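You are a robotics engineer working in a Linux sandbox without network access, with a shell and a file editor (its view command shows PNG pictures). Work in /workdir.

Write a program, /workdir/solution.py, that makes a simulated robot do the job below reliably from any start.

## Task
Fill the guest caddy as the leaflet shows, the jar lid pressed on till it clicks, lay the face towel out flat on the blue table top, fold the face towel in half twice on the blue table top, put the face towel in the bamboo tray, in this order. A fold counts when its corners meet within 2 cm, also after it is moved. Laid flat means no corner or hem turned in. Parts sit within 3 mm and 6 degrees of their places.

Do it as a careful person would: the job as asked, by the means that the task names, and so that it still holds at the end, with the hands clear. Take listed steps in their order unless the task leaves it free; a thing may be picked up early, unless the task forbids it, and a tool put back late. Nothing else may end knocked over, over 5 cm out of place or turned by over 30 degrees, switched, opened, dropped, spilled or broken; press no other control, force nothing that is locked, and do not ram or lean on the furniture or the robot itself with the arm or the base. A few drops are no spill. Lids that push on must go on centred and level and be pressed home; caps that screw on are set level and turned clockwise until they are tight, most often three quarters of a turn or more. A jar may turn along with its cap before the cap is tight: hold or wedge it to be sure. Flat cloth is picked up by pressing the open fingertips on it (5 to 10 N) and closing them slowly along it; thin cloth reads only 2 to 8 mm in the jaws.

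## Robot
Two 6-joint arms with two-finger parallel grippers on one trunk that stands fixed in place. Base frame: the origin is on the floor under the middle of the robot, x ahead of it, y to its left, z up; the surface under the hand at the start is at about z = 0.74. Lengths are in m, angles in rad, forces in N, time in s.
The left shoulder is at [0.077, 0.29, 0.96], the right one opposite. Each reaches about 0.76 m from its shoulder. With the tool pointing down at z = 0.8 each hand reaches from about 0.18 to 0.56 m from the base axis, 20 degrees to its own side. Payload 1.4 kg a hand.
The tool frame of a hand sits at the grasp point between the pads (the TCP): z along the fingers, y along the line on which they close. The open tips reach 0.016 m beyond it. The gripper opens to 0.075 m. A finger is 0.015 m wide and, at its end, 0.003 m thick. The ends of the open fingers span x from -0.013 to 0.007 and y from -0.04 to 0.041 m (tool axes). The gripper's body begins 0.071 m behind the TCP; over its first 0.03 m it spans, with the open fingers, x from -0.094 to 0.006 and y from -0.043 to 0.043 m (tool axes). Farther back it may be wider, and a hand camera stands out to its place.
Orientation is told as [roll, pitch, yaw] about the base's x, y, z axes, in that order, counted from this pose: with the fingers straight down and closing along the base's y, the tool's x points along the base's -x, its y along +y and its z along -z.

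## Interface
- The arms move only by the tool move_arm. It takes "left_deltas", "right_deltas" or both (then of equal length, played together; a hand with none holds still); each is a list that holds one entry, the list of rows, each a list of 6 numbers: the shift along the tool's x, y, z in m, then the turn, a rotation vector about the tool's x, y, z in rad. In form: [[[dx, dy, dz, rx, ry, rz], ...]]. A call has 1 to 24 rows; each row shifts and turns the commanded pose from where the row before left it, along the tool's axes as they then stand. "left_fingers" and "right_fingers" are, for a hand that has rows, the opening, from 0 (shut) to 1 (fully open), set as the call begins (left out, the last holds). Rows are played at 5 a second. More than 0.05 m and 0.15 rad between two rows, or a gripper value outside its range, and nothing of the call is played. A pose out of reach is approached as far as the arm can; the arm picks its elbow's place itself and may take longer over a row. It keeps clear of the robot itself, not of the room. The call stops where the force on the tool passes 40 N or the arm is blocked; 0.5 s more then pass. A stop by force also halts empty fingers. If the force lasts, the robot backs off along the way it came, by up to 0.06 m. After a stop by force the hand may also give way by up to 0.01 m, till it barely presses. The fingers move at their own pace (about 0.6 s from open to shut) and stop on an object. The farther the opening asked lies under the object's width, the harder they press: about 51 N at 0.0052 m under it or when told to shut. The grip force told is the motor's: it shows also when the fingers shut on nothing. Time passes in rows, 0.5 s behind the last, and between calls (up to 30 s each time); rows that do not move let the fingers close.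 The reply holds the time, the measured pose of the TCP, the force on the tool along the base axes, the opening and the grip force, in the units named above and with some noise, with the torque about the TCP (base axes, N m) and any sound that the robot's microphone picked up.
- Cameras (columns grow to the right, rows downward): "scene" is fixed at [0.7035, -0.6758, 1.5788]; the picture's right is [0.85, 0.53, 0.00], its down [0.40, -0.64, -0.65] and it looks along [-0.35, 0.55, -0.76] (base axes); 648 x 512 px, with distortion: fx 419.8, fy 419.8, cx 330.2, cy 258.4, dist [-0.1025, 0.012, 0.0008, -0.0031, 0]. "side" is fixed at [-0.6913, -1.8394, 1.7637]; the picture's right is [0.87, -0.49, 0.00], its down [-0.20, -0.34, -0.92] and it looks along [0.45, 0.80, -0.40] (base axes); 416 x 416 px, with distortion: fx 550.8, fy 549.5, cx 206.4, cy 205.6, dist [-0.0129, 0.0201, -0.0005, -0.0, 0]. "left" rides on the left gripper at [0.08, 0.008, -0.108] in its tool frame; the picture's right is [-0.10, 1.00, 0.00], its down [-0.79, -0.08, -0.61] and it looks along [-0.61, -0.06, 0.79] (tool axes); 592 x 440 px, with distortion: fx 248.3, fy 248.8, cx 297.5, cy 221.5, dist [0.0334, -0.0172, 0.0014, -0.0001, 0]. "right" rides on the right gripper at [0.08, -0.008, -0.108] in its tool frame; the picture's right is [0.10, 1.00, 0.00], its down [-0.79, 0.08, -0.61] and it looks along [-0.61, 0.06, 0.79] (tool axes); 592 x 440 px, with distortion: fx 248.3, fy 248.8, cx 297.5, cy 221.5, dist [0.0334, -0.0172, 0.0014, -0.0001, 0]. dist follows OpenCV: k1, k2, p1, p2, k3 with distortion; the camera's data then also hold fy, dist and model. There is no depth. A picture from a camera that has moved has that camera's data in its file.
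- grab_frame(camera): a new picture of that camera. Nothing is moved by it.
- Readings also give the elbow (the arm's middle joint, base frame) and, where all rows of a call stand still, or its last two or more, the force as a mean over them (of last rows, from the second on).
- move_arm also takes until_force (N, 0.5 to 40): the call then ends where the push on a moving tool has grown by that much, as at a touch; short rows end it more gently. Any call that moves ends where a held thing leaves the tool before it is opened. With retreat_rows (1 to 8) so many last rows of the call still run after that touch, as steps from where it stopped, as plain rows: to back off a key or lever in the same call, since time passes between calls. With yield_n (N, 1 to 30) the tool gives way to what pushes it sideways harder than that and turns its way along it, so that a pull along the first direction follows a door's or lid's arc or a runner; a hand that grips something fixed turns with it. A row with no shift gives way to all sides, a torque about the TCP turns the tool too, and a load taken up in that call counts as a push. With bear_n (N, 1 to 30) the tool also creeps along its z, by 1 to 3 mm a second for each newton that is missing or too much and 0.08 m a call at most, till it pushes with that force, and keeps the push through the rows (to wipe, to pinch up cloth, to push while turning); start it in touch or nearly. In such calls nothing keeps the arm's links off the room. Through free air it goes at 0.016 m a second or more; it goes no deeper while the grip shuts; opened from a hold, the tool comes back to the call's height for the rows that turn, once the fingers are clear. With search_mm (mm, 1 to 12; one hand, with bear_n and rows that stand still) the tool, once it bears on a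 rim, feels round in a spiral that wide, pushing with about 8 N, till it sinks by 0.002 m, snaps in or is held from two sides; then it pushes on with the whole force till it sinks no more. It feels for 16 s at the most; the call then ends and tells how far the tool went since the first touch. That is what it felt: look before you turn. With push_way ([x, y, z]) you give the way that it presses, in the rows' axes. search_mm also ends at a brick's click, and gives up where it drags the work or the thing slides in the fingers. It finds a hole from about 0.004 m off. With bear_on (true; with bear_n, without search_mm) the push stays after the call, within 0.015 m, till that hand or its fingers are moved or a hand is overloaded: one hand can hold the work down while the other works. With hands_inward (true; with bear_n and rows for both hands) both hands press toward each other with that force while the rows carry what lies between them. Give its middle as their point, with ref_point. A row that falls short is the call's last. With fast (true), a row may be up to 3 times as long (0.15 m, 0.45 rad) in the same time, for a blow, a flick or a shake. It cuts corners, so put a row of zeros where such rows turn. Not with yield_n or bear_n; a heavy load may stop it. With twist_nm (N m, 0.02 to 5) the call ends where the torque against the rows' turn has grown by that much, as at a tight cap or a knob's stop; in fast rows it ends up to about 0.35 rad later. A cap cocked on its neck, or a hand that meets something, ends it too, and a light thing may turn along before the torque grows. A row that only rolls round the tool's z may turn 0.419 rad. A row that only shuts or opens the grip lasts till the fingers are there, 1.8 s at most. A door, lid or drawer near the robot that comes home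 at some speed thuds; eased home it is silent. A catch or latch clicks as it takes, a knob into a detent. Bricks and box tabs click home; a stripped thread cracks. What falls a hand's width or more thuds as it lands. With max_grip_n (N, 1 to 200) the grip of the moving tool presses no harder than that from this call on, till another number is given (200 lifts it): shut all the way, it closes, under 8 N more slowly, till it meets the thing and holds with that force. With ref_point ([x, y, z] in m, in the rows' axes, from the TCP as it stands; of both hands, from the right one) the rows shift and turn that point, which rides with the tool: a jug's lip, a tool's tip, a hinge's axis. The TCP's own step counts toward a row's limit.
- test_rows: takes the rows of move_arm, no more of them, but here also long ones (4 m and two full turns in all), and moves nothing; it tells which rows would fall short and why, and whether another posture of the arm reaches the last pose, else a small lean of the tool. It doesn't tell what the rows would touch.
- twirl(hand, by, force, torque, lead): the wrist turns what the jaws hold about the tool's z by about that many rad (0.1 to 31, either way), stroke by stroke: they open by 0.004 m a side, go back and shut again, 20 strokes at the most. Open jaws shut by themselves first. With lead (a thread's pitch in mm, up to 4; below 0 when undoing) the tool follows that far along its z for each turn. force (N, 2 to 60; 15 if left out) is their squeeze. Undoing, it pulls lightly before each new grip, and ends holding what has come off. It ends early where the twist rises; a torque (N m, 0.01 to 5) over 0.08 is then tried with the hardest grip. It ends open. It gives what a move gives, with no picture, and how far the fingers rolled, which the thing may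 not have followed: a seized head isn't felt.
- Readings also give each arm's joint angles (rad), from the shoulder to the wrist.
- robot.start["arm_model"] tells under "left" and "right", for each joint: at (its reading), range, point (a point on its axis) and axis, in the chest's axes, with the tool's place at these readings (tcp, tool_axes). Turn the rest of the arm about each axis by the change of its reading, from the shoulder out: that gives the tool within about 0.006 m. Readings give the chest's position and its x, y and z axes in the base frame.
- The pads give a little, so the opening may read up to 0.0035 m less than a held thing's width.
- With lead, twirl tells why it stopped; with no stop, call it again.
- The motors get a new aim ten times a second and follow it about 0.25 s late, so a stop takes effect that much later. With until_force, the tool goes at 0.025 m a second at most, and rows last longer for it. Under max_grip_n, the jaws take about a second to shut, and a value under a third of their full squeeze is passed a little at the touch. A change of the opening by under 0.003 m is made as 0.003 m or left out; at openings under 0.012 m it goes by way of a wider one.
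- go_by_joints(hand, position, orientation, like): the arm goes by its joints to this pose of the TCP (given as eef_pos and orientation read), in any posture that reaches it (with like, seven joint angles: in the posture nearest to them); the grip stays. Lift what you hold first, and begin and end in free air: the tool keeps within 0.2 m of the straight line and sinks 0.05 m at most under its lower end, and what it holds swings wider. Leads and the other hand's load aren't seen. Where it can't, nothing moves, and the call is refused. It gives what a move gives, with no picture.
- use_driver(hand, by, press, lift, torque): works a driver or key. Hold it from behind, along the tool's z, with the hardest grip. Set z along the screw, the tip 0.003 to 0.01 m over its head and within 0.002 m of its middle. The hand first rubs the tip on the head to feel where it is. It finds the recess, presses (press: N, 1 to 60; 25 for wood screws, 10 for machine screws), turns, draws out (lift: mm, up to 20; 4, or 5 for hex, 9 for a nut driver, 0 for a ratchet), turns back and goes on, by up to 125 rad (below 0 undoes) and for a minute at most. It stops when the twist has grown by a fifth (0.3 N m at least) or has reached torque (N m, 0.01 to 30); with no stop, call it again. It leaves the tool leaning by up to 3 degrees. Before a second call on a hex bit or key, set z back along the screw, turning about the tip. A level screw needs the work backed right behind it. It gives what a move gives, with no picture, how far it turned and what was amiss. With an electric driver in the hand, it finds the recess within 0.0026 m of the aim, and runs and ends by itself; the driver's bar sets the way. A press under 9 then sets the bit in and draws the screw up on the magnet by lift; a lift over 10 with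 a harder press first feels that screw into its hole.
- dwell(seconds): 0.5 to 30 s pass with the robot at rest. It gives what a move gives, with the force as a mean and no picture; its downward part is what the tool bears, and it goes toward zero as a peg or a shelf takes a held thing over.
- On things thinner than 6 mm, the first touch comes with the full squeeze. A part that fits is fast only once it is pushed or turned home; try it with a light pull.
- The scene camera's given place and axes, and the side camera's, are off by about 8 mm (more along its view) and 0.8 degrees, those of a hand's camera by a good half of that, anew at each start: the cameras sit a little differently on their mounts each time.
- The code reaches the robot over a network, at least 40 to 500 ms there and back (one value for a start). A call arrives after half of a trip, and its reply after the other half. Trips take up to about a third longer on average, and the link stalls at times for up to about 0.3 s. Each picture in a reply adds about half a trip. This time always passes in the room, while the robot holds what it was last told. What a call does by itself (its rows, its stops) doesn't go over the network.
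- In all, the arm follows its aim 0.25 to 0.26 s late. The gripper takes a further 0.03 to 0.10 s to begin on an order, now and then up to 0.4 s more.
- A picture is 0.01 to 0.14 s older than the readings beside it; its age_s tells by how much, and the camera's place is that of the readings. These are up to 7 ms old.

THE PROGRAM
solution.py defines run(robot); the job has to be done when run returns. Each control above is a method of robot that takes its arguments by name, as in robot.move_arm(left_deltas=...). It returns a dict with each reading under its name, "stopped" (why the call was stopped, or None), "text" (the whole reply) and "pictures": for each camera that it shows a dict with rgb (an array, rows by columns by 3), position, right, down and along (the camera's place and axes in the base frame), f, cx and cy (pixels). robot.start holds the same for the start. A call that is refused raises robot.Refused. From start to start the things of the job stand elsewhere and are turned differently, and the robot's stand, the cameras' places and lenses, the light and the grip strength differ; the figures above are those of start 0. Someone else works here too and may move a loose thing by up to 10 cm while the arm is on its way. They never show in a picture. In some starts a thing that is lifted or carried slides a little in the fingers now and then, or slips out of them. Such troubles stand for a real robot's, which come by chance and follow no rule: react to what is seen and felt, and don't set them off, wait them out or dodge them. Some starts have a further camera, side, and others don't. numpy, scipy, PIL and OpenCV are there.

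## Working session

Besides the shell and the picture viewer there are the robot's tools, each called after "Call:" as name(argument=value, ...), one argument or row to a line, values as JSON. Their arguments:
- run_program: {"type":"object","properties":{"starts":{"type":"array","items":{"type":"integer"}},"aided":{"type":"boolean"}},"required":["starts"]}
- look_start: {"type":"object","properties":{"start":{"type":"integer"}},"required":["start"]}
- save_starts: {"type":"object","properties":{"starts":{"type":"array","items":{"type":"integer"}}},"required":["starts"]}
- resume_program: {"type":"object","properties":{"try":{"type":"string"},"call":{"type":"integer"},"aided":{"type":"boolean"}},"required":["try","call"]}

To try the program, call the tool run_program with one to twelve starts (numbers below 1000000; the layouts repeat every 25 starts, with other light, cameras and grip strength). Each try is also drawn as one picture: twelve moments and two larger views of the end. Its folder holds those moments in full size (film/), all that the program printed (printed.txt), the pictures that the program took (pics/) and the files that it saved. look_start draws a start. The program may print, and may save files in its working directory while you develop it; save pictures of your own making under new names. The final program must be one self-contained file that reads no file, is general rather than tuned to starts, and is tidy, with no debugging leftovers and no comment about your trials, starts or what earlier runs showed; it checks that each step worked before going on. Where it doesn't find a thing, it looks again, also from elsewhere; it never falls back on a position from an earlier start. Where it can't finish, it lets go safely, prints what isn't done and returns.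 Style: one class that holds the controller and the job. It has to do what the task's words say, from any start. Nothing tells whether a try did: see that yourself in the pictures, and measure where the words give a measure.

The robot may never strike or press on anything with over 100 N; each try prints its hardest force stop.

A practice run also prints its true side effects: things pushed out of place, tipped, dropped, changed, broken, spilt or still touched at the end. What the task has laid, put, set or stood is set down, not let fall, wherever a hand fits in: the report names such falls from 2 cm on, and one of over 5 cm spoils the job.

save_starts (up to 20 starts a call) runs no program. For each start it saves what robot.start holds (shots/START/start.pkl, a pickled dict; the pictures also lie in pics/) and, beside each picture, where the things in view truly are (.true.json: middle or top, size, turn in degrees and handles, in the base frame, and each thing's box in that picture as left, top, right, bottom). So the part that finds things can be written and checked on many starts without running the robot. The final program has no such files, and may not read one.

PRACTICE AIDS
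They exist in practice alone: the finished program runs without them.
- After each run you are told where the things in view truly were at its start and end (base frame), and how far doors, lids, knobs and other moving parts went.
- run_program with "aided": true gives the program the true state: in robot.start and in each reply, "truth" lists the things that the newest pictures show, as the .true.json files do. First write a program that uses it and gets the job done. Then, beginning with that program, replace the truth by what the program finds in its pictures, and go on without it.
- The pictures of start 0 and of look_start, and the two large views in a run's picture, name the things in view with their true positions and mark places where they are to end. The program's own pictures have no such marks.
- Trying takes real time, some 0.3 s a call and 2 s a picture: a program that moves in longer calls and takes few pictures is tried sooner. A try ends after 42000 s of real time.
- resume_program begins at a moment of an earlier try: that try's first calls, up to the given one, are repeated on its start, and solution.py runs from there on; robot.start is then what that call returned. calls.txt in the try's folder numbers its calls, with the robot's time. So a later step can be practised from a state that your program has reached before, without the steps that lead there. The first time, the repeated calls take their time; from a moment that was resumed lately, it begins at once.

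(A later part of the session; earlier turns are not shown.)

```bash
cd /workdir; cat src/70_towel.py | head -420
```

```text
    # ------------------------------------------------------------------------ handling cloth

    def see_towel(self, points, z=CLOTH):
        """The towel's whole outline, from as many places as that takes; it is expected at points."""
        views, cloth = [], None
        for hand in ("right", "left") * 3:
            wider = points + 0.02 * unit(points - points.mean(0))
            self.park(OTHER[hand])
            self.travel({hand: self.vantage(hand, np.insert(wider, 2, TABLE, 1))}, OPENING)
            views.append(self.look(hand))
            cloth = cloth_outline(views, z)
            if cloth is None:
                points = self.towel_place() + [0.03, 0.15 * (len(views) % 3 - 1)]
            elif cloth.seen.mean() < 0.985:
                beyond = cloth.points[~cloth.seen][::5]
                points = np.vstack([beyond + 0.02 * unit(beyond - cloth.middle), cloth.points[::60]])
            elif len(views) < 2 and all(neat_corners(cloth, lie) is None for lie in LIES[:3]):
                points = cloth.points[::20]
            else:
                break
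        if cloth is None:
            raise Trouble("cannot find the towel")
        low, high = cloth.points.min(0), cloth.points.max(0)
        self.heap = solid(at((low + high) / 2, TABLE), np.eye(3), (*(high - low) / 2, 0.04))
        return cloth

    def table_edge(self):
        return self.table_front or self.things["tray"].p[0] - SHAPES["tray"].size[0]

    def towel_place(self):
        """Corners of the freest square for the flat towel: near left, near right, far right and
        far left."""
        solids, best = self.solids(), (-np.inf, None)
        columns = [Record(**{**vars(box), "half": box.half + 0.1 * UP}) for box in solids]
        square = TOWEL * SQUARE
        sheet = block(square[1:3, 0] + [0.0, DRAG / 2], square[2:, 1], (0.0, 0.0), 0.02)
        camera = block((-0.025, 0.045), (0.21, 0.26), (0.075, 0.075))   # as the left side is taken
        shoulders = np.array([self.arms[hand].points[0, :2] for hand in HANDS + HANDS[::-1]])
        front = max(self.table_edge() + 0.01, STAND.half[0] + 0.03)
        wanted = [0.025 if box is self.leaflet else 0.02 + 1.3 * box.half[2] for box in solids]
        for x, y, yaw in product(front + np.arange(0.15, 0.24, 0.005), np.arange(-0.3, 0.15, 0.007),
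                                 (0.0, -0.1, 0.1, -0.2)):
            turn = yawed(yaw).T
            corners = square @ turn[:2, :2] + [x, y]
            far = norm(corners - shoulders).max()
            near = corners[:, 0].min()
            value = min(near - front, 0.022) + 0.15 * min(near, 0.28) - 0.4 * max(far - 0.62, 0.0) \
                - 0.01 * far - 0.04 * abs(yaw)
            if value > best[0]:
                room = gaps(sheet @ turn + [x, y, CLOTH], columns)
                value -= (0.4 * np.maximum(wanted - room, 0) + 2 * np.maximum(0.008 - room, 0)).sum()
                value -= 0.5 * max(0.01 - gaps(camera @ turn + [x, y, CLOTH], solids).min(), 0)
                best = max(best, (value, corners), key=lambda option: option[0])
        return best[1]

    def tip(self, hand):
        p, axes = self.pose(hand)
        return p + axes @ TIP

    def attitude(self, hand):
        """Yaw, pitch and roll of a hand."""
        p, axes = self.pose(hand)
        yaw, roll, back = Rotation.from_matrix(axes @ DOWN).as_euler("ZXY")
        return np.array([self.facing(hand, p, yaw), -back, roll])

    def facing(self, hand, p, yaw):
        """The same yaw, counted within half a turn of the arm's bearing."""
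        return self.bearing(hand, p) + wrap(yaw - self.bearing(hand, p))

    def off_tray(self, points):
        """How far each of the points lies outside the tray's rim."""
        tray = self.things["tray"]
        return np.abs((points - tray.p[:2]) @ tray.axes[:2, :2]).max(1) - SHAPES["tray"].size[0]

    def astride_rim(self, pose, opening):
        """Whether the tray's rim would be between the ends of the open fingers, or under one."""
        p, axes = pose
        off = self.off_tray((p + axes @ TIP + np.outer([-0.5, 0.5], opening * axes[:, 1]))[:, :2])
        return off.min() < 0.007 and off.max() > -0.017

    def spot(self, hand, corners, tip, yaw, roll=0.0, opening=PINCH, pitches=PITCHES, but=()):
        """The fingers' ends at a place by some corners, the hand as upright as can be; or None."""
        yaw = self.facing(hand, tip, yaw)
        for pitch in sorted(pitches, key=abs):
            pose = tip_at(tip, tool_axes(yaw, pitch, roll))
            if not self.astride_rim(pose, opening + 0.008) \
                    and self.room(hand, pose, opening, 0.04, self.solids(*but)) > 0.006:
                return Record(corners=[Record(**vars(corner)) for corner in corners], tip=tip,
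                              attitude=np.array([yaw, pitch, roll]),
                              choices=(yaw, roll, opening, pitches, but),
                              cost=abs(pitch) + 0.1 * abs(yaw - self.bearing(hand, tip)))
        return None

    def aloft(self, hand, tips, attitudes):
        """Poses with the fingers' ends at the tips, leaning where the arm needs it."""
        def pose(i, lean):
            across = turned_left(unit(tips[i][:2] - self.arms[hand].points[0, :2]))
            return tip_at(tips[i], rot(-lean * at(across, 0.0)) @ tool_axes(*attitudes[i]))

        def least_lean(i):
            leans = sorted(np.arange(-0.6, 1.5, 0.1), key=abs)
            for solids in (self.solids("tray"), []):
                for lean in leans:
                    if self.room(hand, pose(i, lean), 0.01, 0.0, solids) > 0.005:
                        return lean
            return 0.0

        leans = np.array([least_lean(i) for i in range(len(tips))])
        slope = 0.1 * np.abs(np.arange(len(tips))[:, None] - np.arange(len(tips)))
        leans = np.maximum((leans - slope).max(1), 0.0) + np.minimum((leans + slope).min(1), 0.0)
        return [pose(i, lean) for i, lean in enumerate(leans)]

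    def carry(self, lines, attitudes, step, **options):
        """Takes the fingers' ends along lines of as many points, in step with each other, while
        each hand turns evenly to an attitude."""
        lines = {hand: np.array([self.tip(hand), *line]) for hand, line in lines.items()}
        turns = {hand: (self.attitude(hand), attitudes[hand]) for hand in lines}
        run = np.cumsum([0.0, *np.max([norm(np.diff(line, axis=0)) for line in lines.values()], 0)])
        count = max(run[-1] / step, *(norm(last - first) / 0.12 for first, last in turns.values()))
        shares = np.linspace(0.0, 1.0, int(count) + 2)[1:]
        stop = self.move({hand: self.aloft(
            hand, np.column_stack([np.interp(shares * run[-1], run, values) for values in line.T]),
            turns[hand][0] + np.outer(shares, turns[hand][1] - turns[hand][0]))
            for hand, line in lines.items()}, step=0.07, **options)
        if stop:
            raise Trouble(stop)

    def sight(self, spots, finder, opening=PINCH):
        """Looks at the spots' corners from just above, and moves the spots along with them.  Gives
        the last view."""
        for _ in range(2):
            self.travel({hand: self.aloft(
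                hand, [at(np.mean([c.xy + INSET * c.inward for c in spot.corners], 0), CLOTH + 0.055)],
                [spot.attitude * [1, 1, 0]])[0] for hand, spot in spots.items()}, opening)
            moved = 0.0
            for hand, spot in spots.items():
                view, shifts = self.look(hand), []
                for corner in spot.corners:
                    with suppress(Trouble):
                        shifts.append(finder(view, corner) - corner.xy)
                if not shifts:
                    raise Trouble("the towel is not where it was seen")
                agree = norm(shifts[0] - shifts[-1]) < 0.018
                shift = np.mean(shifts, 0) if agree else min(shifts, key=norm)
                spot.tip, moved = spot.tip + at(shift, 0.0), max(moved, norm(shift))
                for corner in spot.corners:
                    corner.xy = corner.xy + shift
                anew = self.spot(hand, spot.corners, spot.tip, *spot.choices)
                spot.attitude = (anew or spot).attitude
            if moved < 0.015:
                break
        return view

    def press_on(self, poses, opening, force, over):
        """Sets open fingers down at poses, from a well found place so high over them."""
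        if any(self.astride_rim(pose, opening) for pose in poses.values()):
            raise Trouble("the towel is too close to the tray's rim")
        self.move({hand: [raised(pose, 0.04), raised(pose, over)] for hand, pose in poses.items()},
                  step=0.02, fingers=dict.fromkeys(poses, opening))
        for hand, pose in poses.items():
            self.settle(hand, raised(pose, over), 0.0015, 2)
        stop = self.move({hand: [pose] for hand, pose in poses.items()}, step=0.008, press=force,
                         rest=1)
        if stop:
            raise Trouble(stop)

    def holds_cloth(self, hand, layers=1):
        return SQUEEZED[layers] < self.reading[hand + "_opening"] < 0.026

    def pinch(self, spots, finder=near_corner, tries=3, opening=PINCH):
        """Presses the open fingers on the cloth and shuts them; after a miss, farther in."""
        self.park(*set(HANDS) - set(spots))
        for _ in range(tries):
            self.sight(spots, finder, opening)
            poses = {hand: pose_of(spot) for hand, spot in spots.items()}
            self.press_on(poses, opening, 6.0, 0.03)
            self.grip(dict.fromkeys(spots, 0.0), max_grip_n=50.0)
            self.move({hand: [raised(pose, 0.015)] for hand, pose in poses.items()}, step=0.01)
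            spots = {hand: spot for hand, spot in spots.items() if not self.holds_cloth(hand)}
            if not spots:
                return
            self.withdraw(spots)
            for spot in spots.values():
                spot.tip = spot.tip + at(0.006 * np.mean([c.inward for c in spot.corners], 0), 0.0)
        raise Trouble("missed the towel")

    def scoop(self, corner, inward, along, layers):
        """The right hand takes all layers at an edge, so far along it from a corner.  It leans, so
        that one finger slides under them from outside as the other comes down on them.  Gives the
        hand's yaw and pitch, and the way from the corner to the fingers."""
        hand, stages = "right", SCOOPS[layers]
        sign = np.sign(wrap(heading(inward) - self.bearing(hand, corner.xy + along)))
        yaw = heading(sign * inward) - np.pi / 2

        def pose_in(stage, pitch):
            _, roll, depth, height = stage
            return tip_at(at(corner.xy + along + depth * inward, TABLE + height),
                          tool_axes(yaw, pitch, sign * roll))

        pitches = [pitch for pitch in PITCHES
                   if self.reaches(hand, raised(pose_in(stages[-1], pitch), -0.02), opening=0.03)]
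        opening, roll, depth, height = stages[0]
        spot = self.spot(hand, [corner], at(corner.xy + along + depth * inward, TABLE + height),
                         yaw, sign * roll, opening, pitches, ["tray"])
        if spot is None:
            raise Trouble("no way to take the towel's edge")
        self.park("left")
        self.sight({hand: spot}, partial(square_corner, z=TABLE + 0.002 + layers * LAYER / 2), OPENING)
        self.press_on({hand: pose_of(spot)}, opening, 7.0, 0.004 + layers * LAYER)
        corner = spot.corners[0]
        for stage in stages[1:]:
            q = reach(self.true_arm(hand), *pose_in(stage, spot.attitude[1]))[0]
            way = q + self.give(hand, q, -7.0 * UP) - self.aims[hand]
            shares = [0.5, 1.0, 1.0] if stage[0] else [0.4, 0.8, 1.0, 1.0, 1.0]
            stop = self.play({hand: self.aims[hand] + np.outer(shares, way)}, {hand: stage[0]},
                             max_grip_n=50.0)
            if stop and SLIPPED not in stop:   # loose cloth may come and go between open fingers
                break
        if stop or not self.holds_cloth(hand, layers):
            self.let_slip({hand: -stage[2] * inward}, 0.8 * opening)
            raise Trouble(stop or "missed a layer of the towel")
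        return spot.attitude[:2], self.tip(hand)[:2] - corner.xy

    def let_slip(self, outwards, opening=0.03):
        """Opens the fingers a little and draws them off the cloth, so far outwards and then up."""
        self.grip(dict.fromkeys(outwards, opening), rows=2)
        self.carry({hand: [self.tip(hand) + at(share * way, rise)
                           for share, rise in ((0.45, 0.003), (1.0, 0.015), (1.3, 0.06))]
                    for hand, way in outwards.items()},
                   {hand: self.attitude(hand) for hand in outwards}, 0.009)

    def withdraw(self, hands):
        """Opens the fingers and lifts the hands clear of the cloth."""
        self.grip(dict.fromkeys(hands, PINCH), rows=2)
        self.move({hand: [self.lifted(hand, self.pose(hand), 0.84)] for hand in hands}, step=0.02)

    def safely_on_table(self, square, hands):
        """The square; but farther from the table's edge where the hands hold several layers, for the
        towel then hangs doubled and spreads out beyond them."""
        if all(self.reading[hand + "_opening"] < 0.0048 for hand in hands):
            return square
        return square + [max(0.0, self.table_edge() + 0.085 - square[:, 0].min()), 0.0]

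    def put_cloth_down(self, square, ends=HANDS):
        """Draws out over the square what still hangs from the hands, and lets go of it; ends
        tells which hand goes to the near left corner and which to the near right."""
        hanging = [hand for hand in filter(self.holds_cloth, HANDS) if self.tip(hand)[2] > TABLE + 0.04]
        lines, ahead = {}, unit(square[3] - square[0])
        for hand, corner in zip(ends, corners_of(self.safely_on_table(square, hanging))):
            # Cloth that hangs from one corner is drawn on the slant, which squares one of its hems.
            slant = 1.13 * corner.inward - 0.2 * ahead
            way, most = (ahead, 0.24) if len(hanging) > 1 else (slant, 0.34)
            xy, z = corner.xy + 0.04 * corner.inward, self.tip(hand)[2]
            far = next((far for far in np.arange(min(z - TABLE, most), 0.0, -0.02)
                        if norm(xy + far * way - self.arms[hand].points[0, :2]) < 0.68), 0.0)
            lines[hand] = [at(xy + far * way, z), at(xy, TABLE + 0.02)]
        with suppress(Trouble):
            if hanging:
                self.carry({hand: lines[hand] for hand in hanging},
                           {hand: self.attitude(hand) * [1, 0, 0] for hand in hanging}, 0.02)
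        with suppress(Trouble):
            self.withdraw(HANDS)

    # ------------------------------------------------------------------------ spreading the towel

    def take_spot(self, hand, corner, twist, inset=INSET, but=()):
        return self.spot(hand, [corner], at(corner.xy + inset * corner.inward, CLOTH),
                         heading(corner.inward) + SIDE[hand] * twist, but=but)

    def put_spot(self, hand, corner, twist):
        """Where a hand that took a corner with this twist has it just above its place."""
        yaw = heading(corner.inward) + SIDE[hand] * twist
        shutting = yawed(yaw)[:2, 1]
        across = np.sign(shutting @ corner.inward) * shutting
        tip = at(corner.xy + (INSET + 0.003) * corner.inward + BITE * across, TABLE + 0.015)
        spot = self.spot(hand, [corner], tip, yaw, opening=0.025)
        return spot and Record(**vars(spot), outward=-0.018 * across)

    def curled_spot(self, hand, corner):
        """The same for a hand that holds the side of a towel that is turned over.  The corner is
        then curled back over the cloth; the hand leans and draws back, so that it rolls open."""
        ahead = yawed(heading(corner.inward) + SIDE[hand] * np.pi / 4)[:2, 0]
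        across = -SIDE[hand] * turned_left(ahead)
        tip = at(corner.xy + 0.062 * ahead + (0.014 + BITE) * across, TABLE + 0.02)
        for pitch in (0.7, 0.5, 0.3, 0.0):
            spots = [self.spot(hand, [corner], tip - at(back * ahead, 0.0), heading(ahead),
                               opening=0.025, pitches=[pitch]) for back in (0.0, 0.04)]
            if all(spots):
                return Record(**{**vars(spots[0]), "cost": 0.7 - pitch},
                              outward=-0.03 * ahead - 0.008 * across)
        return None

    def pair(self, options):
        """The cheapest of each hand's options that keep the arms apart on their way; or None."""
        shares = np.linspace(0.0, 1.0, 4)
        for plan in sorted((dict(zip(options, choice)) for choice in product(*options.values())),
                           key=plan_cost):
            takes, puts = ([getattr(plan[hand], end) for hand in HANDS] for end in ("take", "put"))
            lines = swung([spot.tip for spot in takes], [spot.tip for spot in puts], shares)
            if all(self.apart({hand: tip_at(at(line[i], CLOTH), tool_axes(
                    *take.attitude + share * (put.attitude - take.attitude)))
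                    for hand, line, take, put in zip(HANDS, lines, takes, puts)}, PINCH) > 0.02
                   for i, share in enumerate(shares)):
                return plan
        return None

    def plan_lay(self, hem, square):
        """How the hands take a hem and lay it along the near side of the square; or None.  With
        its ends the other way round, the towel is turned over."""
        plans = []
        for over in (0, 1):
            options = {hand: [] for hand in HANDS}
            for hand, end, goal in zip(HANDS, np.roll(hem.ends, over), corners_of(square)):
                for twist, cost in TWISTS.items():
                    take = self.take_spot(hand, end, twist + over * np.pi / 2)
                    put = take and (self.curled_spot(hand, goal) if over and twist == 0.8
                                    else self.put_spot(hand, goal, twist))
                    if put:
                        cost *= max(1.0, end.turn / 1.6)
                        options[hand].append(Record(take=take, put=put,
                                                    cost=cost + take.cost + put.cost + 0.3 * over))
            plans.append(self.pair(options))
        return min(filter(None, plans), key=plan_cost, default=None)

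    def best_lay(self, found, square):
        """The plan for the hem that is the surest and the easiest to take; or None."""
        best = (4.0, None)
        for hem in found[:6]:
            plan = hem.doubt < best[0] - 0.2 and self.plan_lay(hem, square)
            if plan and hem.doubt + 0.4 * plan_cost(plan) < best[0]:
                best = hem.doubt + 0.4 * plan_cost(plan), plan
        return best[1]

    def lay(self, plan, square):
        """Lifts the towel by a hem till it hangs, and draws it out on the table towards the robot."""
        takes, puts = ({hand: getattr(plan[hand], end) for hand in HANDS} for end in ("take", "put"))
        ahead = unit(square[3] - square[0])
        lengths = {hand: (square[3] - puts[hand].tip[:2]) @ ahead for hand in HANDS}
        self.pinch(takes)
        shift = (self.safely_on_table(square, HANDS) - square)[0]

        def over(hand, far, height):
            return at(puts[hand].tip[:2] + shift + far * ahead, TABLE + height)

        beyond = next((far for far in np.arange(DRAG + 0.025, -0.03, -0.01) if all(
            norm((over(hand, lengths[hand] + far, 0.0) - self.arms[hand].points[0])[:2]) < 0.695
            for hand in HANDS)), -0.03)
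        lines = swung([self.tip(hand) for hand in HANDS], [over(hand, 0.12, 0.0) for hand in HANDS],
                      (0.0, 0.3, 0.65, 1.0))
        tops = {hand: np.array([(self.bearing(hand, over(hand, 0.3, 0.0)) + 2 * put.attitude[0]) / 3,
                                0.0, 0.0]) for hand, put in puts.items()}
        self.carry({hand: [*map(at, line, TABLE + np.array([0.06, 0.11, 0.15, 0.19])),
                           over(hand, 0.2, 0.33), over(hand, lengths[hand] + beyond, 0.31)]
                    for hand, line in zip(HANDS, lines)}, tops, 0.025, rest=6)
        self.carry({hand: [over(hand, *station) for station in (
            (length + beyond, length + 0.025), (length + beyond - 0.005, length + 0.01),
            (length + beyond - 0.105, length - 0.035), (0.05, 0.04), (0.02, 0.02), (0.0, 0.015))]
            for hand, length in lengths.items()}, {hand: puts[hand].attitude for hand in HANDS}, 0.02)
        self.let_slip({hand: put.outward for hand, put in puts.items()})

    def tug(self, corners, square, height, inset=INSET + 0.004, end=None):
        """Lifts the towel so high by the first of the corners that a hand can take, and draws it
        to an end of the square's near side, by default that hand's own.  Gives that hand."""
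        for corner in corners:
            hands = sorted(HANDS, key=lambda hand: norm(self.arms[hand].points[0, :2] - corner.xy))
            takes = [(take.cost + TWISTS[twist] + hands.index(hand), hand, take)
                     for hand, twist in product(hands, TWISTS)
                     if (take := self.take_spot(hand, corner, twist, inset, ["tray"]))]
            if takes:
                _, hand, take = min(takes, key=lambda option: option[0])
                self.tried.append(corner.xy)
                self.pinch({hand: take})
                xy, middle = self.tip(hand)[:2], square.mean(0)
                yaw = self.bearing(hand, middle) if height > 0.1 else take.attitude[0]
                self.carry({hand: [at(xy + share * height * (middle - xy), TABLE + rise * height)
                                   for share, rise in ((0.8, 0.4), (2.0, 1.0))]},
                           {hand: np.array([yaw, 0.0, 0.0])}, 0.025)
                ends = HANDS if end in (None, hand) else HANDS[::-1]
                self.put_cloth_down(square + [inset - INSET, 0.0], ends)
                return hand
        raise Trouble("no way to take the towel")

    def times_tried(self, xy):
        return sum(norm(xy - place) < 0.04 for place in self.tried)

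    def shake_out(self, cloth, square, avoided, inset=INSET + 0.004):
        """Lets the towel hang from a corner that lies far from a place, and draws it out anew."""
        corners = cloth_corners(cloth) + [Record(xy=xy, inward=unit(cloth.middle - xy), doubt=3.0)
                                          for xy in cloth.points[::80]]
        corners.sort(key=lambda c: c.doubt + 2 * self.times_tried(c.xy) - 10 * norm(c.xy - avoided))
        self.tried = [self.tip(self.tug(corners, square, 0.36, inset))[:2]]

    def spread_out(self, cloth, square):
        """One step towards a flat towel: lays it out by a hem, draws in a hem that is too far off,
        or shakes it out by the end that trailed, which is a true corner as a rule."""
        share, found = cloth.area / TOWEL ** 2, hems(cloth)
        for hem in found:   # what has left the towel far from flat was rather a crease than a hem
            hem.doubt += self.times_tried(hem.middle) * np.interp(share, [0.8, 0.93], [2.1, 0.25])
        found.sort(key=lambda hem: hem.doubt)
        near = [hem for hem in found[:2] if hem.doubt < 2.0
                and unit(hem.ends[1].xy - hem.ends[0].xy) @ unit(square[1] - square[0]) > 0.5]
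        plan = self.best_lay(found, square)
        if plan:
            self.tried.append(np.mean([plan[hand].take.corners[0].xy for hand in HANDS], 0))
            self.lay(plan, square)
            self.tried += 2 * [square[:2].mean(0)]
        elif near:
            self.tried.append(near[0].middle)
            hand, corner = max(zip(HANDS, near[0].ends),
                               key=lambda end: norm(self.arms[end[0]].points[0, :2] - end[1].xy))
            self.tug([corner], square, 0.05, end=hand)
        elif len(self.tried) > 2 and share < 0.56:   # it lies doubled
            self.shake_out(cloth, square, self.tried[-1], DEEP)
        else:
            self.shake_out(cloth, square, self.tried[-1] if self.tried else cloth.middle)

    # ------------------------------------------------------------------------ folding the towel

    def crease_place(self, square):
```

```bash
cd /workdir; sed -n 420,600p src/70_towel.py; cat src/90_job.py
```

```text
    def crease_place(self, square):
        """The middle of the first crease and the way from there to the hems: close to the tray,
        and turned where the right hand needs that to get round the left end."""
        rim = self.things["tray"].p[1] + SHAPES["tray"].size[1]
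        ahead = yawed(np.clip(2.5 * (rim + 0.34), 0.0, 0.3))[:2, 0]
        corner = [max(square[:2, 0].min(), STAND.half[0] + 0.15) + TOWEL * ahead[1],
                  max(rim + 0.045 - 0.075 * ahead[1], -0.36)]
        return corner + TOWEL / 2 * turned_left(ahead), ahead

    def side_spot(self, hand, near, far, inward):
        """Where a hand draws up a ridge across the middle of the side between two corners."""
        middle, away = (near.xy + far.xy) / 2, unit(far.xy - near.xy)
        ends = [Record(xy=middle + sign * 0.151 * away, inward=end.inward)
                for sign, end in ((-1, near), (1, far))]
        for inset, twist in SIDE_HOLDS:
            spot = self.spot(hand, ends, at(middle + inset * inward + 0.002 * away, CLOTH),
                             heading(inward) + twist, pitches=(0.3, 0.45, 0.6, 0.7))
            if spot:
                return spot
        raise Trouble("no way to take the towel's side")

    def fold_once(self, flat, square):
        """Both hands lift the towel by the middles of its sides and lay it down doubled, its
        crease towards the robot.  Gives the corners where it is to be expected."""
        corners, across = corners_of(flat), leftwards(flat)
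        spots = {"left": self.side_spot("left", corners[0], corners[3], -across),
                 "right": self.side_spot("right", corners[1], corners[2], across)}
        self.pinch(spots, square_corner, 1, 0.04)
        if any(self.reading[hand + "_opening"] > 0.0065 for hand in HANDS):
            raise Trouble("the towel is pleated between the fingers")
        tips = np.array([self.tip(hand)[:2] for hand in HANDS])
        span, skew = norm(tips[0] - tips[1]), unit(flat[2] + flat[3] - flat[0] - flat[1]) @ across
        tips = tips.mean(0) + (tips - tips.mean(0)) @ yawed(skew)[:2, :2].T
        crease, ahead = self.crease_place(square)
        left = turned_left(ahead)

        def along(*stations):
            return {hand: [at(crease + SIDE[hand] * span / 2 * left + far * ahead, TABLE + height)
                           for far, height in stations] for hand in HANDS}

        def leaning(roll):
            return {hand: np.array([heading(ahead) - SIDE[hand] * np.pi / 2, spot.attitude[1],
                                    SIDE[hand] * roll]) for hand, spot in spots.items()}

        lines = swung(tips, [line[0] for line in along((0.235, 0.0)).values()],
                      (0.0, 0.0, 0.3, 0.65, 1.0))
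        self.carry({hand: [*map(at, line, TABLE + np.array([0.06, 0.15, 0.165, 0.165, 0.165]))]
                    for hand, line in zip(HANDS, lines)}, leaning(0.2), 0.015, rest=6)
        self.carry(along((0.225, 0.15), (0.155, 0.118), (0.118, 0.1)), leaning(0.55), 0.012)
        self.carry(along((0.058, 0.045), (0.03, 0.024), (0.005, 0.016)), leaning(0.7), 0.012)
        self.let_slip({hand: -0.025 * ahead + SIDE[hand] * 0.012 * left for hand in HANDS})
        return crease + TOWEL / 2 * np.array([left, -left, ahead - left, ahead + left])

    def fold_again(self, half):
        """The right hand turns the left half of the doubled towel over onto the right half."""
        hand, left = "right", unit(half[3] - half[2])
        ahead = -turned_left(left)
        attitude, grip = self.scoop(corners_of(half)[3], -left, -ALONG * ahead, 2)
        goal, start = Record(xy=half[2], inward=unit(left - ahead)), self.tip(hand)
        # Jaws that stand wider hold the edge in a pleat, which runs out as they let go.
        short = np.interp(self.reading[hand + "_opening"], [0.0048, 0.0075], [0.012, 0.029])

        def arc(shares):
            end = at(start[:2] + ((goal.xy - start[:2]) @ left + short) * left, TABLE + 0.02)
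            return [start + share * (end - start) + 0.095 * np.sin(np.pi * share) * UP
                    for share in shares]

        def leaning(roll):
            return {hand: np.array([*attitude, roll])}

        put_roll = next((roll for roll in np.arange(0.85, 0.35, -0.1) if self.room(
            hand, tip_at(arc([1.0])[0], tool_axes(*leaning(roll)[hand])), 0.024, 0.0,
            self.solids()) > 0.003), 0.35)
        self.carry({hand: arc(np.linspace(0.05, 0.5, 10))}, leaning(0.25), 0.015)
        goal.xy = square_corner(self.look(hand), goal, HALF.level)
        self.carry({hand: arc(np.linspace(0.55, 1.0, 10))}, leaning(put_roll), 0.012)
        self.settle(hand, tip_at(arc([1.0])[0], tool_axes(*leaning(put_roll)[hand])), 0.002, 2)
        self.let_slip({hand: (grip @ left - 0.004) * left}, 0.024)
        return goal.xy + TOWEL / 2 * np.array([left - ahead, -ahead, 0 * ahead, left])

    def layer_gap(self, quarter, lie):
        """How far the corner of the folded towel's top layer is from where its outermost layers
        end.  It never gets as far as they do, for it has to go round them at the fold."""
        quarter = np.roll(quarter, 2 - min(lie.free), 0)
        spot = self.spot("right", [corners_of(quarter)[2]], at(quarter.mean(0), lie.level),
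                         heading(leftwards(quarter)) - np.pi / 2, but=["tray"])
        if spot is None:
            raise Trouble("no way to look at the towel's corners")
        self.park("left")
        view = self.sight({"right": spot}, partial(square_corner, z=lie.level + 0.002), OPENING)
        return norm(top_corner(view, spot.corners[0], lie.level + 0.009) - spot.corners[0].xy)

    def put_in_tray(self, quarter):
        """Lifts the folded towel by its four corners, which keeps them together, and draws it out
        in the tray from the far left to the near right."""
        hand, above = "right", self.things["tray"].p + [-0.07, 0.0, 0.22]
        self.travel({hand: self.lifted(hand, (above, tool_axes(0.0, 0.1)), 0.0)}, OPENING)
        if "tray" not in self.look(hand).landmarks:
            del self.things["tray"]
            self.find(["tray"], [hand])
        tray, corner = self.things["tray"], corners_of(quarter)[2]
        back = yawed(wrap(heading(tray.axes[:, 0]), np.pi / 2) + np.pi / 4)[:2, 0]
        (yaw, pitch), grip = self.scoop(corner, corner.inward, np.zeros(2), 4)
        hanging = DIAGONAL - grip @ corner.inward
        end = tray.p[:2] + (DIAGONAL / 2 - hanging) * back
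        self.carry({hand: [self.tip(hand) + at(far * corner.inward, height) for far, height in
                           ((0.02, 0.06), (0.07, hanging + 0.01), (0.09, hanging + 0.07))]},
                   {hand: np.array([yaw, pitch, 0.22])}, 0.015)

        def lead(stations, step, **options):
            if not self.holds_cloth(hand, 4):
                raise Trouble("a layer of the towel has slipped out")
            self.carry({hand: [at(end + share * hanging * back, TABLE + height)
                               for share, height in stations]},
                       {hand: np.array([heading(back) - np.pi / 2, pitch, 0.3])}, step, **options)

        lead([(1.05, hanging + 0.07)], 0.02, rest=3)
        lead([(1.05, hanging + 0.03), (0.84, 0.92 * hanging), (0.37, 0.48 * hanging), (0.12, 0.035),
              (0.0, 0.027)], 0.012)
        self.let_slip({hand: -0.04 * back}, 0.055)
        return tray.p[:2] + 0.17 * SQUARE

    def in_place(self, cloth, lie, slack):
        """Whether the towel is in the tray when stored, and else wholly on the table."""
        off = self.off_tray(cloth.points)
        if lie is STORED:
            return off.max() < 0.003 + slack
        overhang = (self.table_front or 0.0) - cloth.points[:, 0].min()
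        return max(overhang - 0.005, -off.min()) < 4 * slack + 0.01 * (lie is not FLAT)

    def lies_well(self, cloth, corners, lie, slack):
        """Whether the towel is neat and in its place, and where folded twice, its corners meet."""
        return corners is not None and self.in_place(cloth, lie, slack) and (
            not lie.gap or lie.gap[0] < self.layer_gap(corners, lie) < lie.gap[1] + slack)

    def do_towel(self):
        """Looks after each step whether the towel lies as it should.  A step that has left it as it
        was is tried again; where it has come to lie otherwise, all begins anew."""
        square = self.towel_place()
        points, done, tries, mishaps = square + [0.04, 0.0], 0, 0, 0
        for look in range(LOOKS):
            lie, slack = LIES[done], 0.0002 * max(look - 0.65 * LOOKS, 0)
            try:
                cloth = self.see_towel(points, lie.level)
                points, corners = cloth.points[::20], neat_corners(cloth, lie, slack)
                tries += 1
                if tries < 5 and self.lies_well(cloth, corners, lie, slack):
                    print(f"The towel is {lie.words}.")
                    if lie is STORED:
                        return
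                    self.tried = []
                    points = (self.fold_once(corners, square) if lie is FLAT else
                              self.fold_again(corners) if lie is HALF else self.put_in_tray(corners))
                    done, tries, mishaps = done + 1, 0, 0
                    continue
                points = square = self.towel_place()
                done, tries = 0, 0
                if lie is FLAT:
                    self.spread_out(cloth, square)
                else:   # by the corner at which its layers are free
                    print(f"The towel is not neatly {lie.words}, so it is spread out again.")
                    avoided = cloth.middle + [-0.1 if 2 in lie.free else 0.1, 0.1]
                    self.shake_out(cloth, square, avoided, DEEP)
                mishaps = 0
            except Trouble as trouble:
                print("Towel:", trouble)
                self.put_cloth_down(square)
                mishaps += 1
                if mishaps > MISHAPS:
                    break
        raise Trouble("the towel is not folded and in the tray")

    # ------------------------------------------------------------------------ the job

    def look_around(self):
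        with suppress(Trouble):
            self.find([*LANDMARK, *SEATS], HANDS)
        if any(name not in self.things for name in LANDMARK):
            raise Trouble("cannot find the caddy and the tray")
        self.park("right")

    def do_job(self):
        steps = [("find the things", self.look_around)]
        steps += [(f"put the {name} in its place", partial(self.seat_part, name)) for name in SEATS]
        steps += [("fold the towel and put it in the tray", self.do_towel)]
        try:
            while steps:
                steps[0][1]()
                del steps[0]
        except (Trouble, self.robot.Refused) as trouble:
            print(f"Giving up: {trouble}.  Not done:", "; ".join(words for words, _ in steps))
        else:
            print("The job is done.")
        with suppress(Trouble, self.robot.Refused):
            if self.held:
                self.free_hand()
            self.park(*HANDS)


def run(robot):
    GuestCaddyJob(robot).do_job()
```

```bash
cd /workdir; cat src/50_core.py src/55_move.py
```

```text
# ---------------------------------------------------------------------------- the controller

# What the filter holds.  For each arm: the lasting and the passing errors of its joint readings,
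# the turn and shift of its camera on the mount, and the shift of the whole arm.  Then x, y and
# yaw of the caddy and of the tray.
LASTING = {"left": np.arange(0, 6), "right": np.arange(21, 27)}
PASSING = {"left": np.arange(6, 12), "right": np.arange(27, 33)}
MOUNT = {"left": np.arange(12, 18), "right": np.arange(33, 39)}
SHIFT = {"left": np.arange(18, 21), "right": np.arange(39, 42)}
LANDMARK = {"caddy": np.arange(42, 45), "tray": np.arange(45, 48)}
PASSING_SPREAD = np.array([0.0015, 0.002, 0.002, 0.002, 0.002, 0.003])

STIFFNESS = np.array([80.0, 80.0, 80.0, 40.0, 10.0, 10.0])   # of the joints, N m per rad
LAG = np.array([0.004, 0.016, 0.009, 0.01, 0.007, 0.007])    # of a joint behind its aim, rad

# Where the hands look from at first: x, y, yaw and pitch.
LOOKOUTS = {
    "left": [(0.38, 0.26, 0.0, 0.25), (0.37, 0.42, 1.2, 0.0), (0.36, 0.2, -1.1, 0.0),
             (0.27, 0.44, 0.1, 0.0)],
    "right": [(0.29, -0.36, 0.0, 0.05), (0.39, -0.42, -0.9, 0.0), (0.38, -0.34, 0.9, 0.0),
              (0.39, -0.08, 0.8, 0.25)]}
PITCHES = (0.0, 0.15, 0.3, 0.45, 0.6, 0.7, -0.2, -0.4, -0.6)


class GuestCaddyJob:
    """The robot's controller, and the job in terms of it."""

    def __init__(self, robot):
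        self.robot, self.reading = robot, robot.start
        chest = np.array(robot.start["chest position"])
        self.arms = {hand: chain(robot.start["arm_model"][hand], chest) for hand in HANDS}
        self.aims = {hand: self.angles(hand) for hand in HANDS}
        self.adrift = set()
        self.sag, self.lag = dict.fromkeys(HANDS, np.zeros(6)), dict.fromkeys(HANDS, LAG)
        self.last_seen = dict(self.aims)
        self.mean, self.spread = np.zeros(48), np.zeros((48, 48))
        self.cameras, self.table = {}, {}
        for hand in HANDS:
            self.reset(LASTING[hand], [0.02, 0.02, 0.025, 0.05, 0.05, 0.05])
            self.reset(SHIFT[hand], [0.003] * 3)
            # Straight ahead of the shoulder the readings put the TCP within millimetres, so the
            # two errors largely cancel there.
            arm = self.arms[hand]
            ahead = reach(arm, at(arm.points[0] + [0.34, 0.0, 0.0], TABLE + 0.06), DOWN)[0]
            tcp, _, *joints = forward(arm, ahead)
            tie = np.eye(len(self.mean))
            tie[np.ix_(SHIFT[hand], LASTING[hand])] = -jacobian(tcp, *joints)[3:]
            self.spread = tie @ self.spread @ tie.T
            self.reset(PASSING[hand], PASSING_SPREAD)
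            self.reset(MOUNT[hand], [0.008] * 3 + [0.005] * 3)
            view = make_view(robot.start["pictures"][hand])
            p, axes = self.read_pose(hand)
            self.cameras[hand] = ((view.place - p) @ axes, view.axes @ axes)
            self.table[hand] = np.array([130.0, 145.0, 160.0])
        self.fingers_seen = set()
        self.things, self.held = {}, {}
        self.seated, self.shifted, self.heard = [], [], []
        self.table_front = self.leaflet = self.heap = None
        self.had_mishap = False
        self.cloth = np.empty((0, 2))
        self.tried = []   # where the towel was taken and let go since it was last shaken out

    # ------------------------------------------------------------------------ where the arms are

    def read_pose(self, hand):
        turn = Rotation.from_euler("xyz", self.reading[hand + "_orientation"])
        return np.array(self.reading[hand + "_eef_pos"]), turn.as_matrix() @ DOWN

    def angles(self, hand, pose=None):
        """The joint angles that go with a pose as it is read, by default the present one."""
        arm = self.arms[hand]
        near = np.array(self.reading[hand + "_joint angles"])[arm.used]
        return inverse(arm, *(pose or self.read_pose(hand)), near, margin=-0.1)[0]

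    def true_arm(self, hand):
        """The chain that turns the angles read into the true pose."""
        arm, shift = self.arms[hand], self.mean[SHIFT[hand]]
        zero = arm.zero - self.mean[LASTING[hand]] - self.mean[PASSING[hand]]
        return Record(**{**vars(arm), "zero": zero, "points": arm.points + shift,
                         "tcp": arm.tcp + shift})

    def pose(self, hand):
        """The TCP and the tool's axes as they truly are."""
        return forward(self.true_arm(hand), self.angles(hand))[:2]

    def reset(self, entries, spread, mean=0.0):
        self.spread[entries, :] = self.spread[:, entries] = 0.0
        self.spread[entries, entries] = np.square(spread)
        self.mean[entries] = mean

    def learn(self, slope, before, fit):
        """Takes a fit into the filter; before is the covariance that the fit began with."""
        gain = self.spread @ slope.T @ np.linalg.inv(before)
        self.mean += gain @ fit.twist
        self.spread -= gain @ (before - fit.spread) @ gain.T
        self.spread = (self.spread + self.spread.T) / 2
        for name, entries in LANDMARK.items():
            if name in self.things:
                x, y, yaw = self.mean[entries]
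                self.things[name] = Record(p=np.array([x, y, TABLE]), axes=yawed(yaw))
        self.things.update({name: self.seat(name) for name in self.seated})

    def place_camera(self, view):
        """Gives a hand's view the place that its camera truly had, as far as that is known."""
        view.tcp, view.tool, *view.joints = forward(self.true_arm(view.hand), view.angles)
        (place, axes), mount = self.cameras[view.hand], self.mean[MOUNT[view.hand]]
        view.place = view.tcp + view.tool @ (place + mount[3:])
        view.axes = axes @ rot(mount[:3]).T @ view.tool.T

    def view_slope(self, view, p, rides=False):
        """How the filter's entries turn and shift a thing at p in the view."""
        slope, hand = np.zeros((6, len(self.mean))), view.hand
        slope[:3, MOUNT[hand][:3]] = slope[3:, MOUNT[hand][3:]] = -view.tool
        slope[3:, MOUNT[hand][:3]] = skew(p - view.place) @ view.tool
        if not rides:
            slope[:, LASTING[hand]] = slope[:, PASSING[hand]] = -jacobian(p, *view.joints)
            slope[3:, SHIFT[hand]] = -np.eye(3)
        return slope

    # ------------------------------------------------------------------------ looking

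    def picture(self, hand):
        """A picture from a hand at rest; the best of a few where they come overexposed."""
        views, (place, axes) = [], self.cameras[hand]
        for _ in range(4):
            view = make_view(self.robot.grab_frame(camera=hand)["pictures"][hand])
            tool = view.axes.T @ axes
            view.hand, view.angles = hand, self.angles(hand, (view.place - tool @ place, tool))
            if np.abs(view.angles - self.angles(hand)).max() > 0.015:
                self.reading, views = self.robot.dwell(seconds=0.7), []
                continue
            views.append(view)
            if glare(view) < 0.12:
                break
        return min(views or [view], key=glare)

    def look(self, hand):
        """A new picture from a hand, with all that it tells of the arm's errors taken in."""
        view = self.picture(hand)
        kept = np.exp(-np.abs(view.angles - self.last_seen[hand]).max() / 0.3)
        entries = PASSING[hand]
        self.mean[entries] *= kept
        self.spread[entries, :] *= kept
        self.spread[:, entries] *= kept
        self.spread[entries, entries] += (1.05 - kept ** 2) * PASSING_SPREAD ** 2
        self.last_seen[hand] = view.angles
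        self.place_camera(view)
        balance(view, self.table[hand])
        view.own = hand_mask(view, self.reading[hand + "_opening"])
        colour = table_colour(view)
        self.table[hand] = self.table[hand] if colour is None else colour
        balance(view, self.table[hand])
        if hand not in self.fingers_seen and self.reading[hand + "_opening"] > 0.074:
            self.see_fingers(view)
        view.own = hand_mask(view, self.reading[hand + "_opening"])
        view.landmarks = [name for name in LANDMARK if self.see_landmark(view, name)]
        return view

    def see_fingers(self, view):
        slope = self.view_slope(view, view.tcp, rides=True)
        before = slope @ self.spread @ slope.T + np.diag([0.004] * 3 + [0.0005] * 3) ** 2
        fit = fit_fingers(view, view.tcp, view.tool, before)
        if fit.share > 0.8:
            self.learn(slope, before, fit)
            self.place_camera(view)
            self.fingers_seen.add(view.hand)

    def covered(self, view, *but):
        """Mask of what hides other things in the view: the robot and the parts."""
        things = [(name, thing.p, thing.axes) for name, thing in self.things.items()
                  if name in SEATS and name not in but and name not in self.held]
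        for name, grip in self.held.items():
            if name not in but and grip.hand == view.hand:
                things.append((name, view.tcp + view.tool @ grip.p, view.tool @ grip.axes))
        return hidden_by(view, things)

    def see_landmark(self, view, name):
        """Fits the caddy or the tray where it is known to be; failing that, wherever it shows."""
        hidden, entries = self.covered(view), LANDMARK[name]
        mask = colour_mask(view, SHAPES[name].colours)
        if name in self.things:
            thing = self.things[name]
            shown = overlap(view, name, mask, hidden, thing.p, thing.axes)[1]
            if shown < 0.12:
                return False
            self.spread[entries, entries] += np.square([0.0002, 0.0002, 0.001])
            found = locate(view, name, [self.mean[entries]], hidden)
            if any(self.fit_landmark(view, name, hidden, start) for start in (found, thing) if start):
                return True
            if shown < 0.3:
                return False
        found = locate(view, name, blob_seeds(view, name, hidden, on_table), hidden)
        if found is None or found.score < 0.45:
            return False
        saved = self.mean.copy(), self.spread.copy(), dict(self.things)
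        yaw = wrap(heading(found.axes[:, 0]), min(SHAPES[name].period, np.pi))
        for half_turn in (0.0, np.pi)[:1 + (name == "caddy")]:
            found.axes = yawed(yaw + half_turn)
            self.reset(entries, [0.1, 0.1, 0.3], [*found.p[:2], yaw + half_turn])
            self.things[name] = found
            if self.fit_landmark(view, name, hidden, found, least=130):
                return True
        self.mean, self.spread, self.things = saved
        return False

    def fit_landmark(self, view, name, hidden, start, least=50):
        thing = self.things[name]
        slope = self.view_slope(view, thing.p)
        slope[[3, 4, 2], LANDMARK[name]] = 1.0
        before = slope @ self.spread @ slope.T + np.diag([0.001] * 3 + [0.0002] * 3) ** 2
        fit = fit_thing(view, name, thing.p, thing.axes, before, hidden, start)
        surprise = fit.twist @ np.linalg.solve(before, fit.twist)
        if fit.share < 0.6 or fit.count < least or surprise > 60:
            return False
        self.learn(slope, before, fit)
        self.place_camera(view)
        return True

    # ------------------------------------------------------------------------ moving

    def play(self, aims, fingers=None, **options):
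        """Takes the hands' aims through lists of joint angles, one row each; tells of a stop."""
        aims = {hand: np.array([self.aims[hand], *angles]) for hand, angles in aims.items()}
        while True:
            rows = {hand: self.rows(hand, angles) for hand, angles in aims.items()}
            long = np.any([(norm(r[:, :3]) > 0.048) | (norm(r[:, 3:]) > 0.145)
                           for r in rows.values()], 0)
            if not long.any():
                break
            i = np.flatnonzero(long)
            aims = {hand: np.insert(q, i + 1, (q[i] + q[i + 1]) / 2, 0) for hand, q in aims.items()}
        for hand, opening in (fingers or {}).items():
            options[hand + "_fingers"] = float(np.clip(opening / OPENING, 0.0, 1.0))
        for first in range(0, len(long), 24):
            for hand in aims:
                options[hand + "_deltas"] = [rows[hand][first:first + 24].tolist()]
            self.reading = self.robot.move_arm(**options)
            self.heard.append(self.reading.get("heard", ""))
            stop = self.reading["stopped"] or next(
                (key for key in self.reading if "out of reach" in key), None)
            for hand in aims:
                self.aims[hand] = aims[hand][:first + 25][-1]
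                if stop:
                    self.aims[hand] = self.angles(hand)
                    self.adrift.add(hand)
            if stop:
                break
        return stop

    def rows(self, hand, angles):
        poses = [forward(self.arms[hand], q)[:2] for q in angles]
        return np.array([[*(p2 - p1) @ axes1, *rotvec(axes1.T @ axes2)]
                         for (p1, axes1), (p2, axes2) in zip(poses, poses[1:])])

    def route(self, hand, poses, counts):
        """Joint angles along even arcs round the shoulder through true poses, in so many steps."""
        arm, angles = self.true_arm(hand), [self.angles(hand)]
        for (p, axes), count in zip(poses, counts):
            begin, (end, miss) = angles[-1], reach(arm, p, axes, 0.02)
            if miss > 0.004:
                raise Trouble(f"the {hand} hand cannot reach {np.round(p, 3)}")
            here, there = (forward(arm, q)[0] - arm.points[0] for q in (begin, end))
            swing = wrap(heading(there) - heading(here))
            for share in np.arange(1, count + 1) / count:
                q = begin + share * (end - begin)
                offset = yawed(share * swing) @ (here + share * (there @ yawed(swing) - here))
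                angles.append(inverse(arm, arm.points[0] + offset, forward(arm, q)[1], q, 0.02)[0])
        return np.array(angles)

    def routes(self, paths, step):
        """Routes of equal length for hands that move together."""
        counts = []
        for hand, poses in paths.items():
            stops = [self.pose(hand), *poses]
            counts.append([max(1.0, norm(p2 - p1) / step, norm(rotvec(axes2 @ axes1.T)) / 0.12)
                           for (p1, axes1), (p2, axes2) in zip(stops, stops[1:])])
        counts = np.ceil(np.max(counts, 0) - 1e-3).astype(int)
        return {hand: self.route(hand, poses, counts) for hand, poses in paths.items()}

    def lead(self, hand, angles):
        """How far the aim has to be ahead of the joints, for their friction, at each of the angles.
        It begins with how far it is ahead now."""
        most = self.lag[hand]
        leads = [np.clip(self.aims[hand] - self.sag[hand] - angles[0], -most, most)]
        for step in np.diff(angles, axis=0):
            leads.append(np.clip(leads[-1] + 4 * step, -most, most))
        return np.array(leads)

    def move(self, paths, step=0.035, press=0.0, rest=0, **options):
        """Moves hands through their lists of true poses.

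        With press they then push down with that force; rest adds rows that stand still.
        """
        routes, leads, aims = self.routes(paths, step), {}, {}
        for hand, angles in routes.items():
            leads[hand] = self.lead(hand, angles)
            aims[hand] = list(angles + self.sag[hand] + leads[hand])[1:]
            if press:
                push = self.give(hand, angles[-1], -press * UP)
                aims[hand] += [aims[hand][-1] + push * share for share in (0.34, 0.67, 1.0)]
            aims[hand] += aims[hand][-1:] * rest
        stop = self.play(aims, **options)
        if not stop and not press:
            for hand, angles in routes.items():
                self.learn_joints(hand, angles, leads[hand][-1])
        return stop

    def learn_joints(self, hand, angles, lead):
        """Learns from where a free move has ended how the joints sag and lag; or, after a stop,
        where the robot's aim lies."""
        short = angles[-1] - self.angles(hand)
        if hand in self.adrift:
            self.aims[hand] = self.aims[hand] - short
            self.adrift.remove(hand)
            return
        sliding = (np.abs(lead) > 0.95 * self.lag[hand]) & (np.abs(angles[-1] - angles[0]) > 0.01)
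        short = np.clip(short, -0.01, 0.01) * sliding
        self.sag[hand] = self.sag[hand] + 0.2 * short
        self.lag[hand] = np.clip(self.lag[hand] + 0.1 * short * np.sign(lead), 0.5 * LAG, 1.6 * LAG)

    def give(self, hand, q, force):
        """How far the aim has to lie beyond the joints for the tool to push with a force."""
        tcp, _, *joints = forward(self.arms[hand], q)
        return force @ jacobian(tcp, *joints)[3:] / STIFFNESS

    def settle(self, hand, pose, within=0.001, tries=3):
        """Nudges a free hand till its readings put it at the pose."""
        for _ in range(tries):
            p, axes = self.pose(hand)
            if norm((pose[0] - p) * [1, 1, 0.5]) < within and norm(rotvec(pose[1] @ axes.T)) < 0.02:
                break
            q = self.angles(hand)
            wanted = inverse(self.true_arm(hand), *pose, q)[0]
            before, after = self.lead(hand, [q, wanted])
            change = wanted - q + 0.7 * (after - before)
            self.play({hand: [self.aims[hand] + share * change for share in (0.7, 1.0, 1.0)]})

    def go(self, hand, *poses, **options):
        return self.move({hand: poses}, **options)

    def grip(self, openings, rows=3, **options):
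        """Opens or shuts fingers while the hands stand still."""
        return self.play({hand: [self.aims[hand]] * rows for hand in openings}, openings, **options)
```

```bash
cd /workdir/runs; ls | tail -15; for s in 830 847 844 832; do echo == $s; grep -v '^$' 088_start$s/printed.txt | sed -e 's/The towel is //' -e 's/, so it is spread out again.//' | cut -c1-50 | tr '\n' '|' | cut -c1-2600; echo; done; sed -n 300,306p 088_start830/calls.txt | cut -c1-400
```

```text
085_start822
086_start822
087_start822
088_start825
088_start826
088_start828
088_start830
088_start832
088_start834
088_start837
088_start839
088_start842
088_start843
088_start844
088_start847
== 830
Caddy: no room to take the soap|Towel: the right hand cannot reach [ 0.662 -0.138 |laid flat.|folded once.|not neatly folded twice|laid flat.|not neatly folded once|laid flat.|folded once.|not neatly folded twice|Towel: the towel is not where it was seen|laid flat.|folded once.|not neatly folded twice|laid flat.|not neatly folded once|laid flat.|folded once.|not neatly folded twice|laid flat.|folded once.|not neatly folded twice|Towel: missed the towel|Towel: missed the towel|Towel: stopped in row 3 (right hand): the held thi|laid flat.|folded once.|not neatly folded twice|Towel: the left hand cannot reach [0.591 0.079 0.8|laid flat.|Towel: missed the towel|laid flat.|folded once.|not neatly folded twice|Towel: stopped in row 21 (right hand): the held th|laid flat.|folded once.|folded twice.|not neatly in the tray|laid flat.|not neatly folded once|laid flat.|not neatly folded once|laid flat.|Towel: missed the towel|laid flat.|Towel: missed the towel|laid flat.|Towel: missed the towel|laid flat.|Towel: the towel is pleated between the fingers|laid flat.|Towel: missed the towel|laid flat.|Towel: missed the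 towel|laid flat.|Towel: the towel is pleated between the fingers|laid flat.|folded once.|not neatly folded twice|laid flat.|folded once.|not neatly folded twice|laid flat.|folded once.|not neatly folded twice|Towel: missed the towel|laid flat.|folded once.|not neatly folded twice|laid flat.|folded once.|folded twice.|in the tray.|The job is done.|

== 847
laid flat.|not neatly folded once|laid flat.|folded once.|folded twice.|not neatly in the tray|Towel: the towel is not where it was seen|Towel: stopped in row 7 (right hand): the held thi|Towel: the towel is not where it was seen|Towel: the towel is not where it was seen|Towel: stopped in row 19 (left hand): the held thi|laid flat.|folded once.|not neatly folded twice|laid flat.|Towel: missed the towel|laid flat.|Towel: missed the towel|laid flat.|not neatly folded once|laid flat.|folded once.|not neatly folded twice|laid flat.|folded once.|not neatly folded twice|Towel: the left hand cannot reach [ 0.615 -0.041  |laid flat.|folded once.|not neatly folded twice|laid flat.|folded once.|folded twice.|not neatly in the tray|Towel: the towel is not where it was seen|Towel: the towel is not where it was seen|laid flat.|not neatly folded once|Towel: the towel is not where it was seen|Towel: the left hand cannot reach [ 0.629 -0.081  |laid flat.|Towel: stopped in row 3 (right hand): the force on|Towel: missed the towel|Towel: the towel is not where it was seen|Towel: the towel is not where it was seen|laid flat.|not neatly folded once|Towel: missed the towel|Towel: the towel is not where it was seen|Towel: stopped in row 20 (left hand): the held thi|laid flat.|folded once.|folded twice.|Towel: missed a layer of the towel|folded twice.|not neatly in the tray|Giving up: the towel is not folded and in the tray|

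== 844
laid flat.|folded once.|not neatly folded twice|laid flat.|folded once.|folded twice.|not neatly in the tray|laid flat.|not neatly folded once|laid flat.|folded once.|not neatly folded twice|Towel: stopped in row 24 (right hand): the held th|laid flat.|folded once.|not neatly folded twice|laid flat.|not neatly folded once|Towel: the towel is not where it was seen|Towel: missed the towel|Towel: the towel is not where it was seen|Towel: the towel is not where it was seen|Towel: the towel is not where it was seen|Towel: the towel is not where it was seen|Towel: the towel is not where it was seen|laid flat.|Towel: the towel is pleated between the fingers|Towel: stopped in row 15 (right hand): the held th|laid flat.|Towel: missed the towel|laid flat.|folded once.|folded twice.|not neatly in the tray|laid flat.|Towel: missed the towel|Giving up: the towel is not folded and in the tray|

== 832
laid flat.|folded once.|not neatly folded twice|laid flat.|folded once.|folded twice.|not neatly in the tray|laid flat.|folded once.|folded twice.|not neatly in the tray|laid flat.|Towel: missed the towel|laid flat.|not neatly folded once|laid flat.|not neatly folded once|laid flat.|folded once.|folded twice.|not neatly in the tray|laid flat.|folded once.|not neatly folded twice|laid flat.|folded once.|folded twice.|not neatly in the tray|Towel: the right hand cannot reach [ 0.346 -0.576 |Towel: the towel is not where it was seen|Towel: the left hand cannot reach [ 0.495 -0.199  |laid flat.|folded once.|not neatly folded twice|laid flat.|not neatly folded once|laid flat.|folded once.|not neatly folded twice|laid flat.|folded once.|not neatly folded twice|laid flat.|folded once.|folded twice.|not neatly in the tray|laid flat.|folded once.|not neatly folded twice|laid flat.|Towel: missed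 the towel|laid flat.|folded once.|folded twice.|not neatly in the tray|laid flat.|folded once.|folded twice.|in the tray.|The job is done.|

300 580.9 s move_arm
301 583.1 s move_arm
302 586.1 s move_arm
303 588.3 s move_arm
304 588.4 s grab_frame
305 593.5 s move_arm
306 597.2 s move_arm
```

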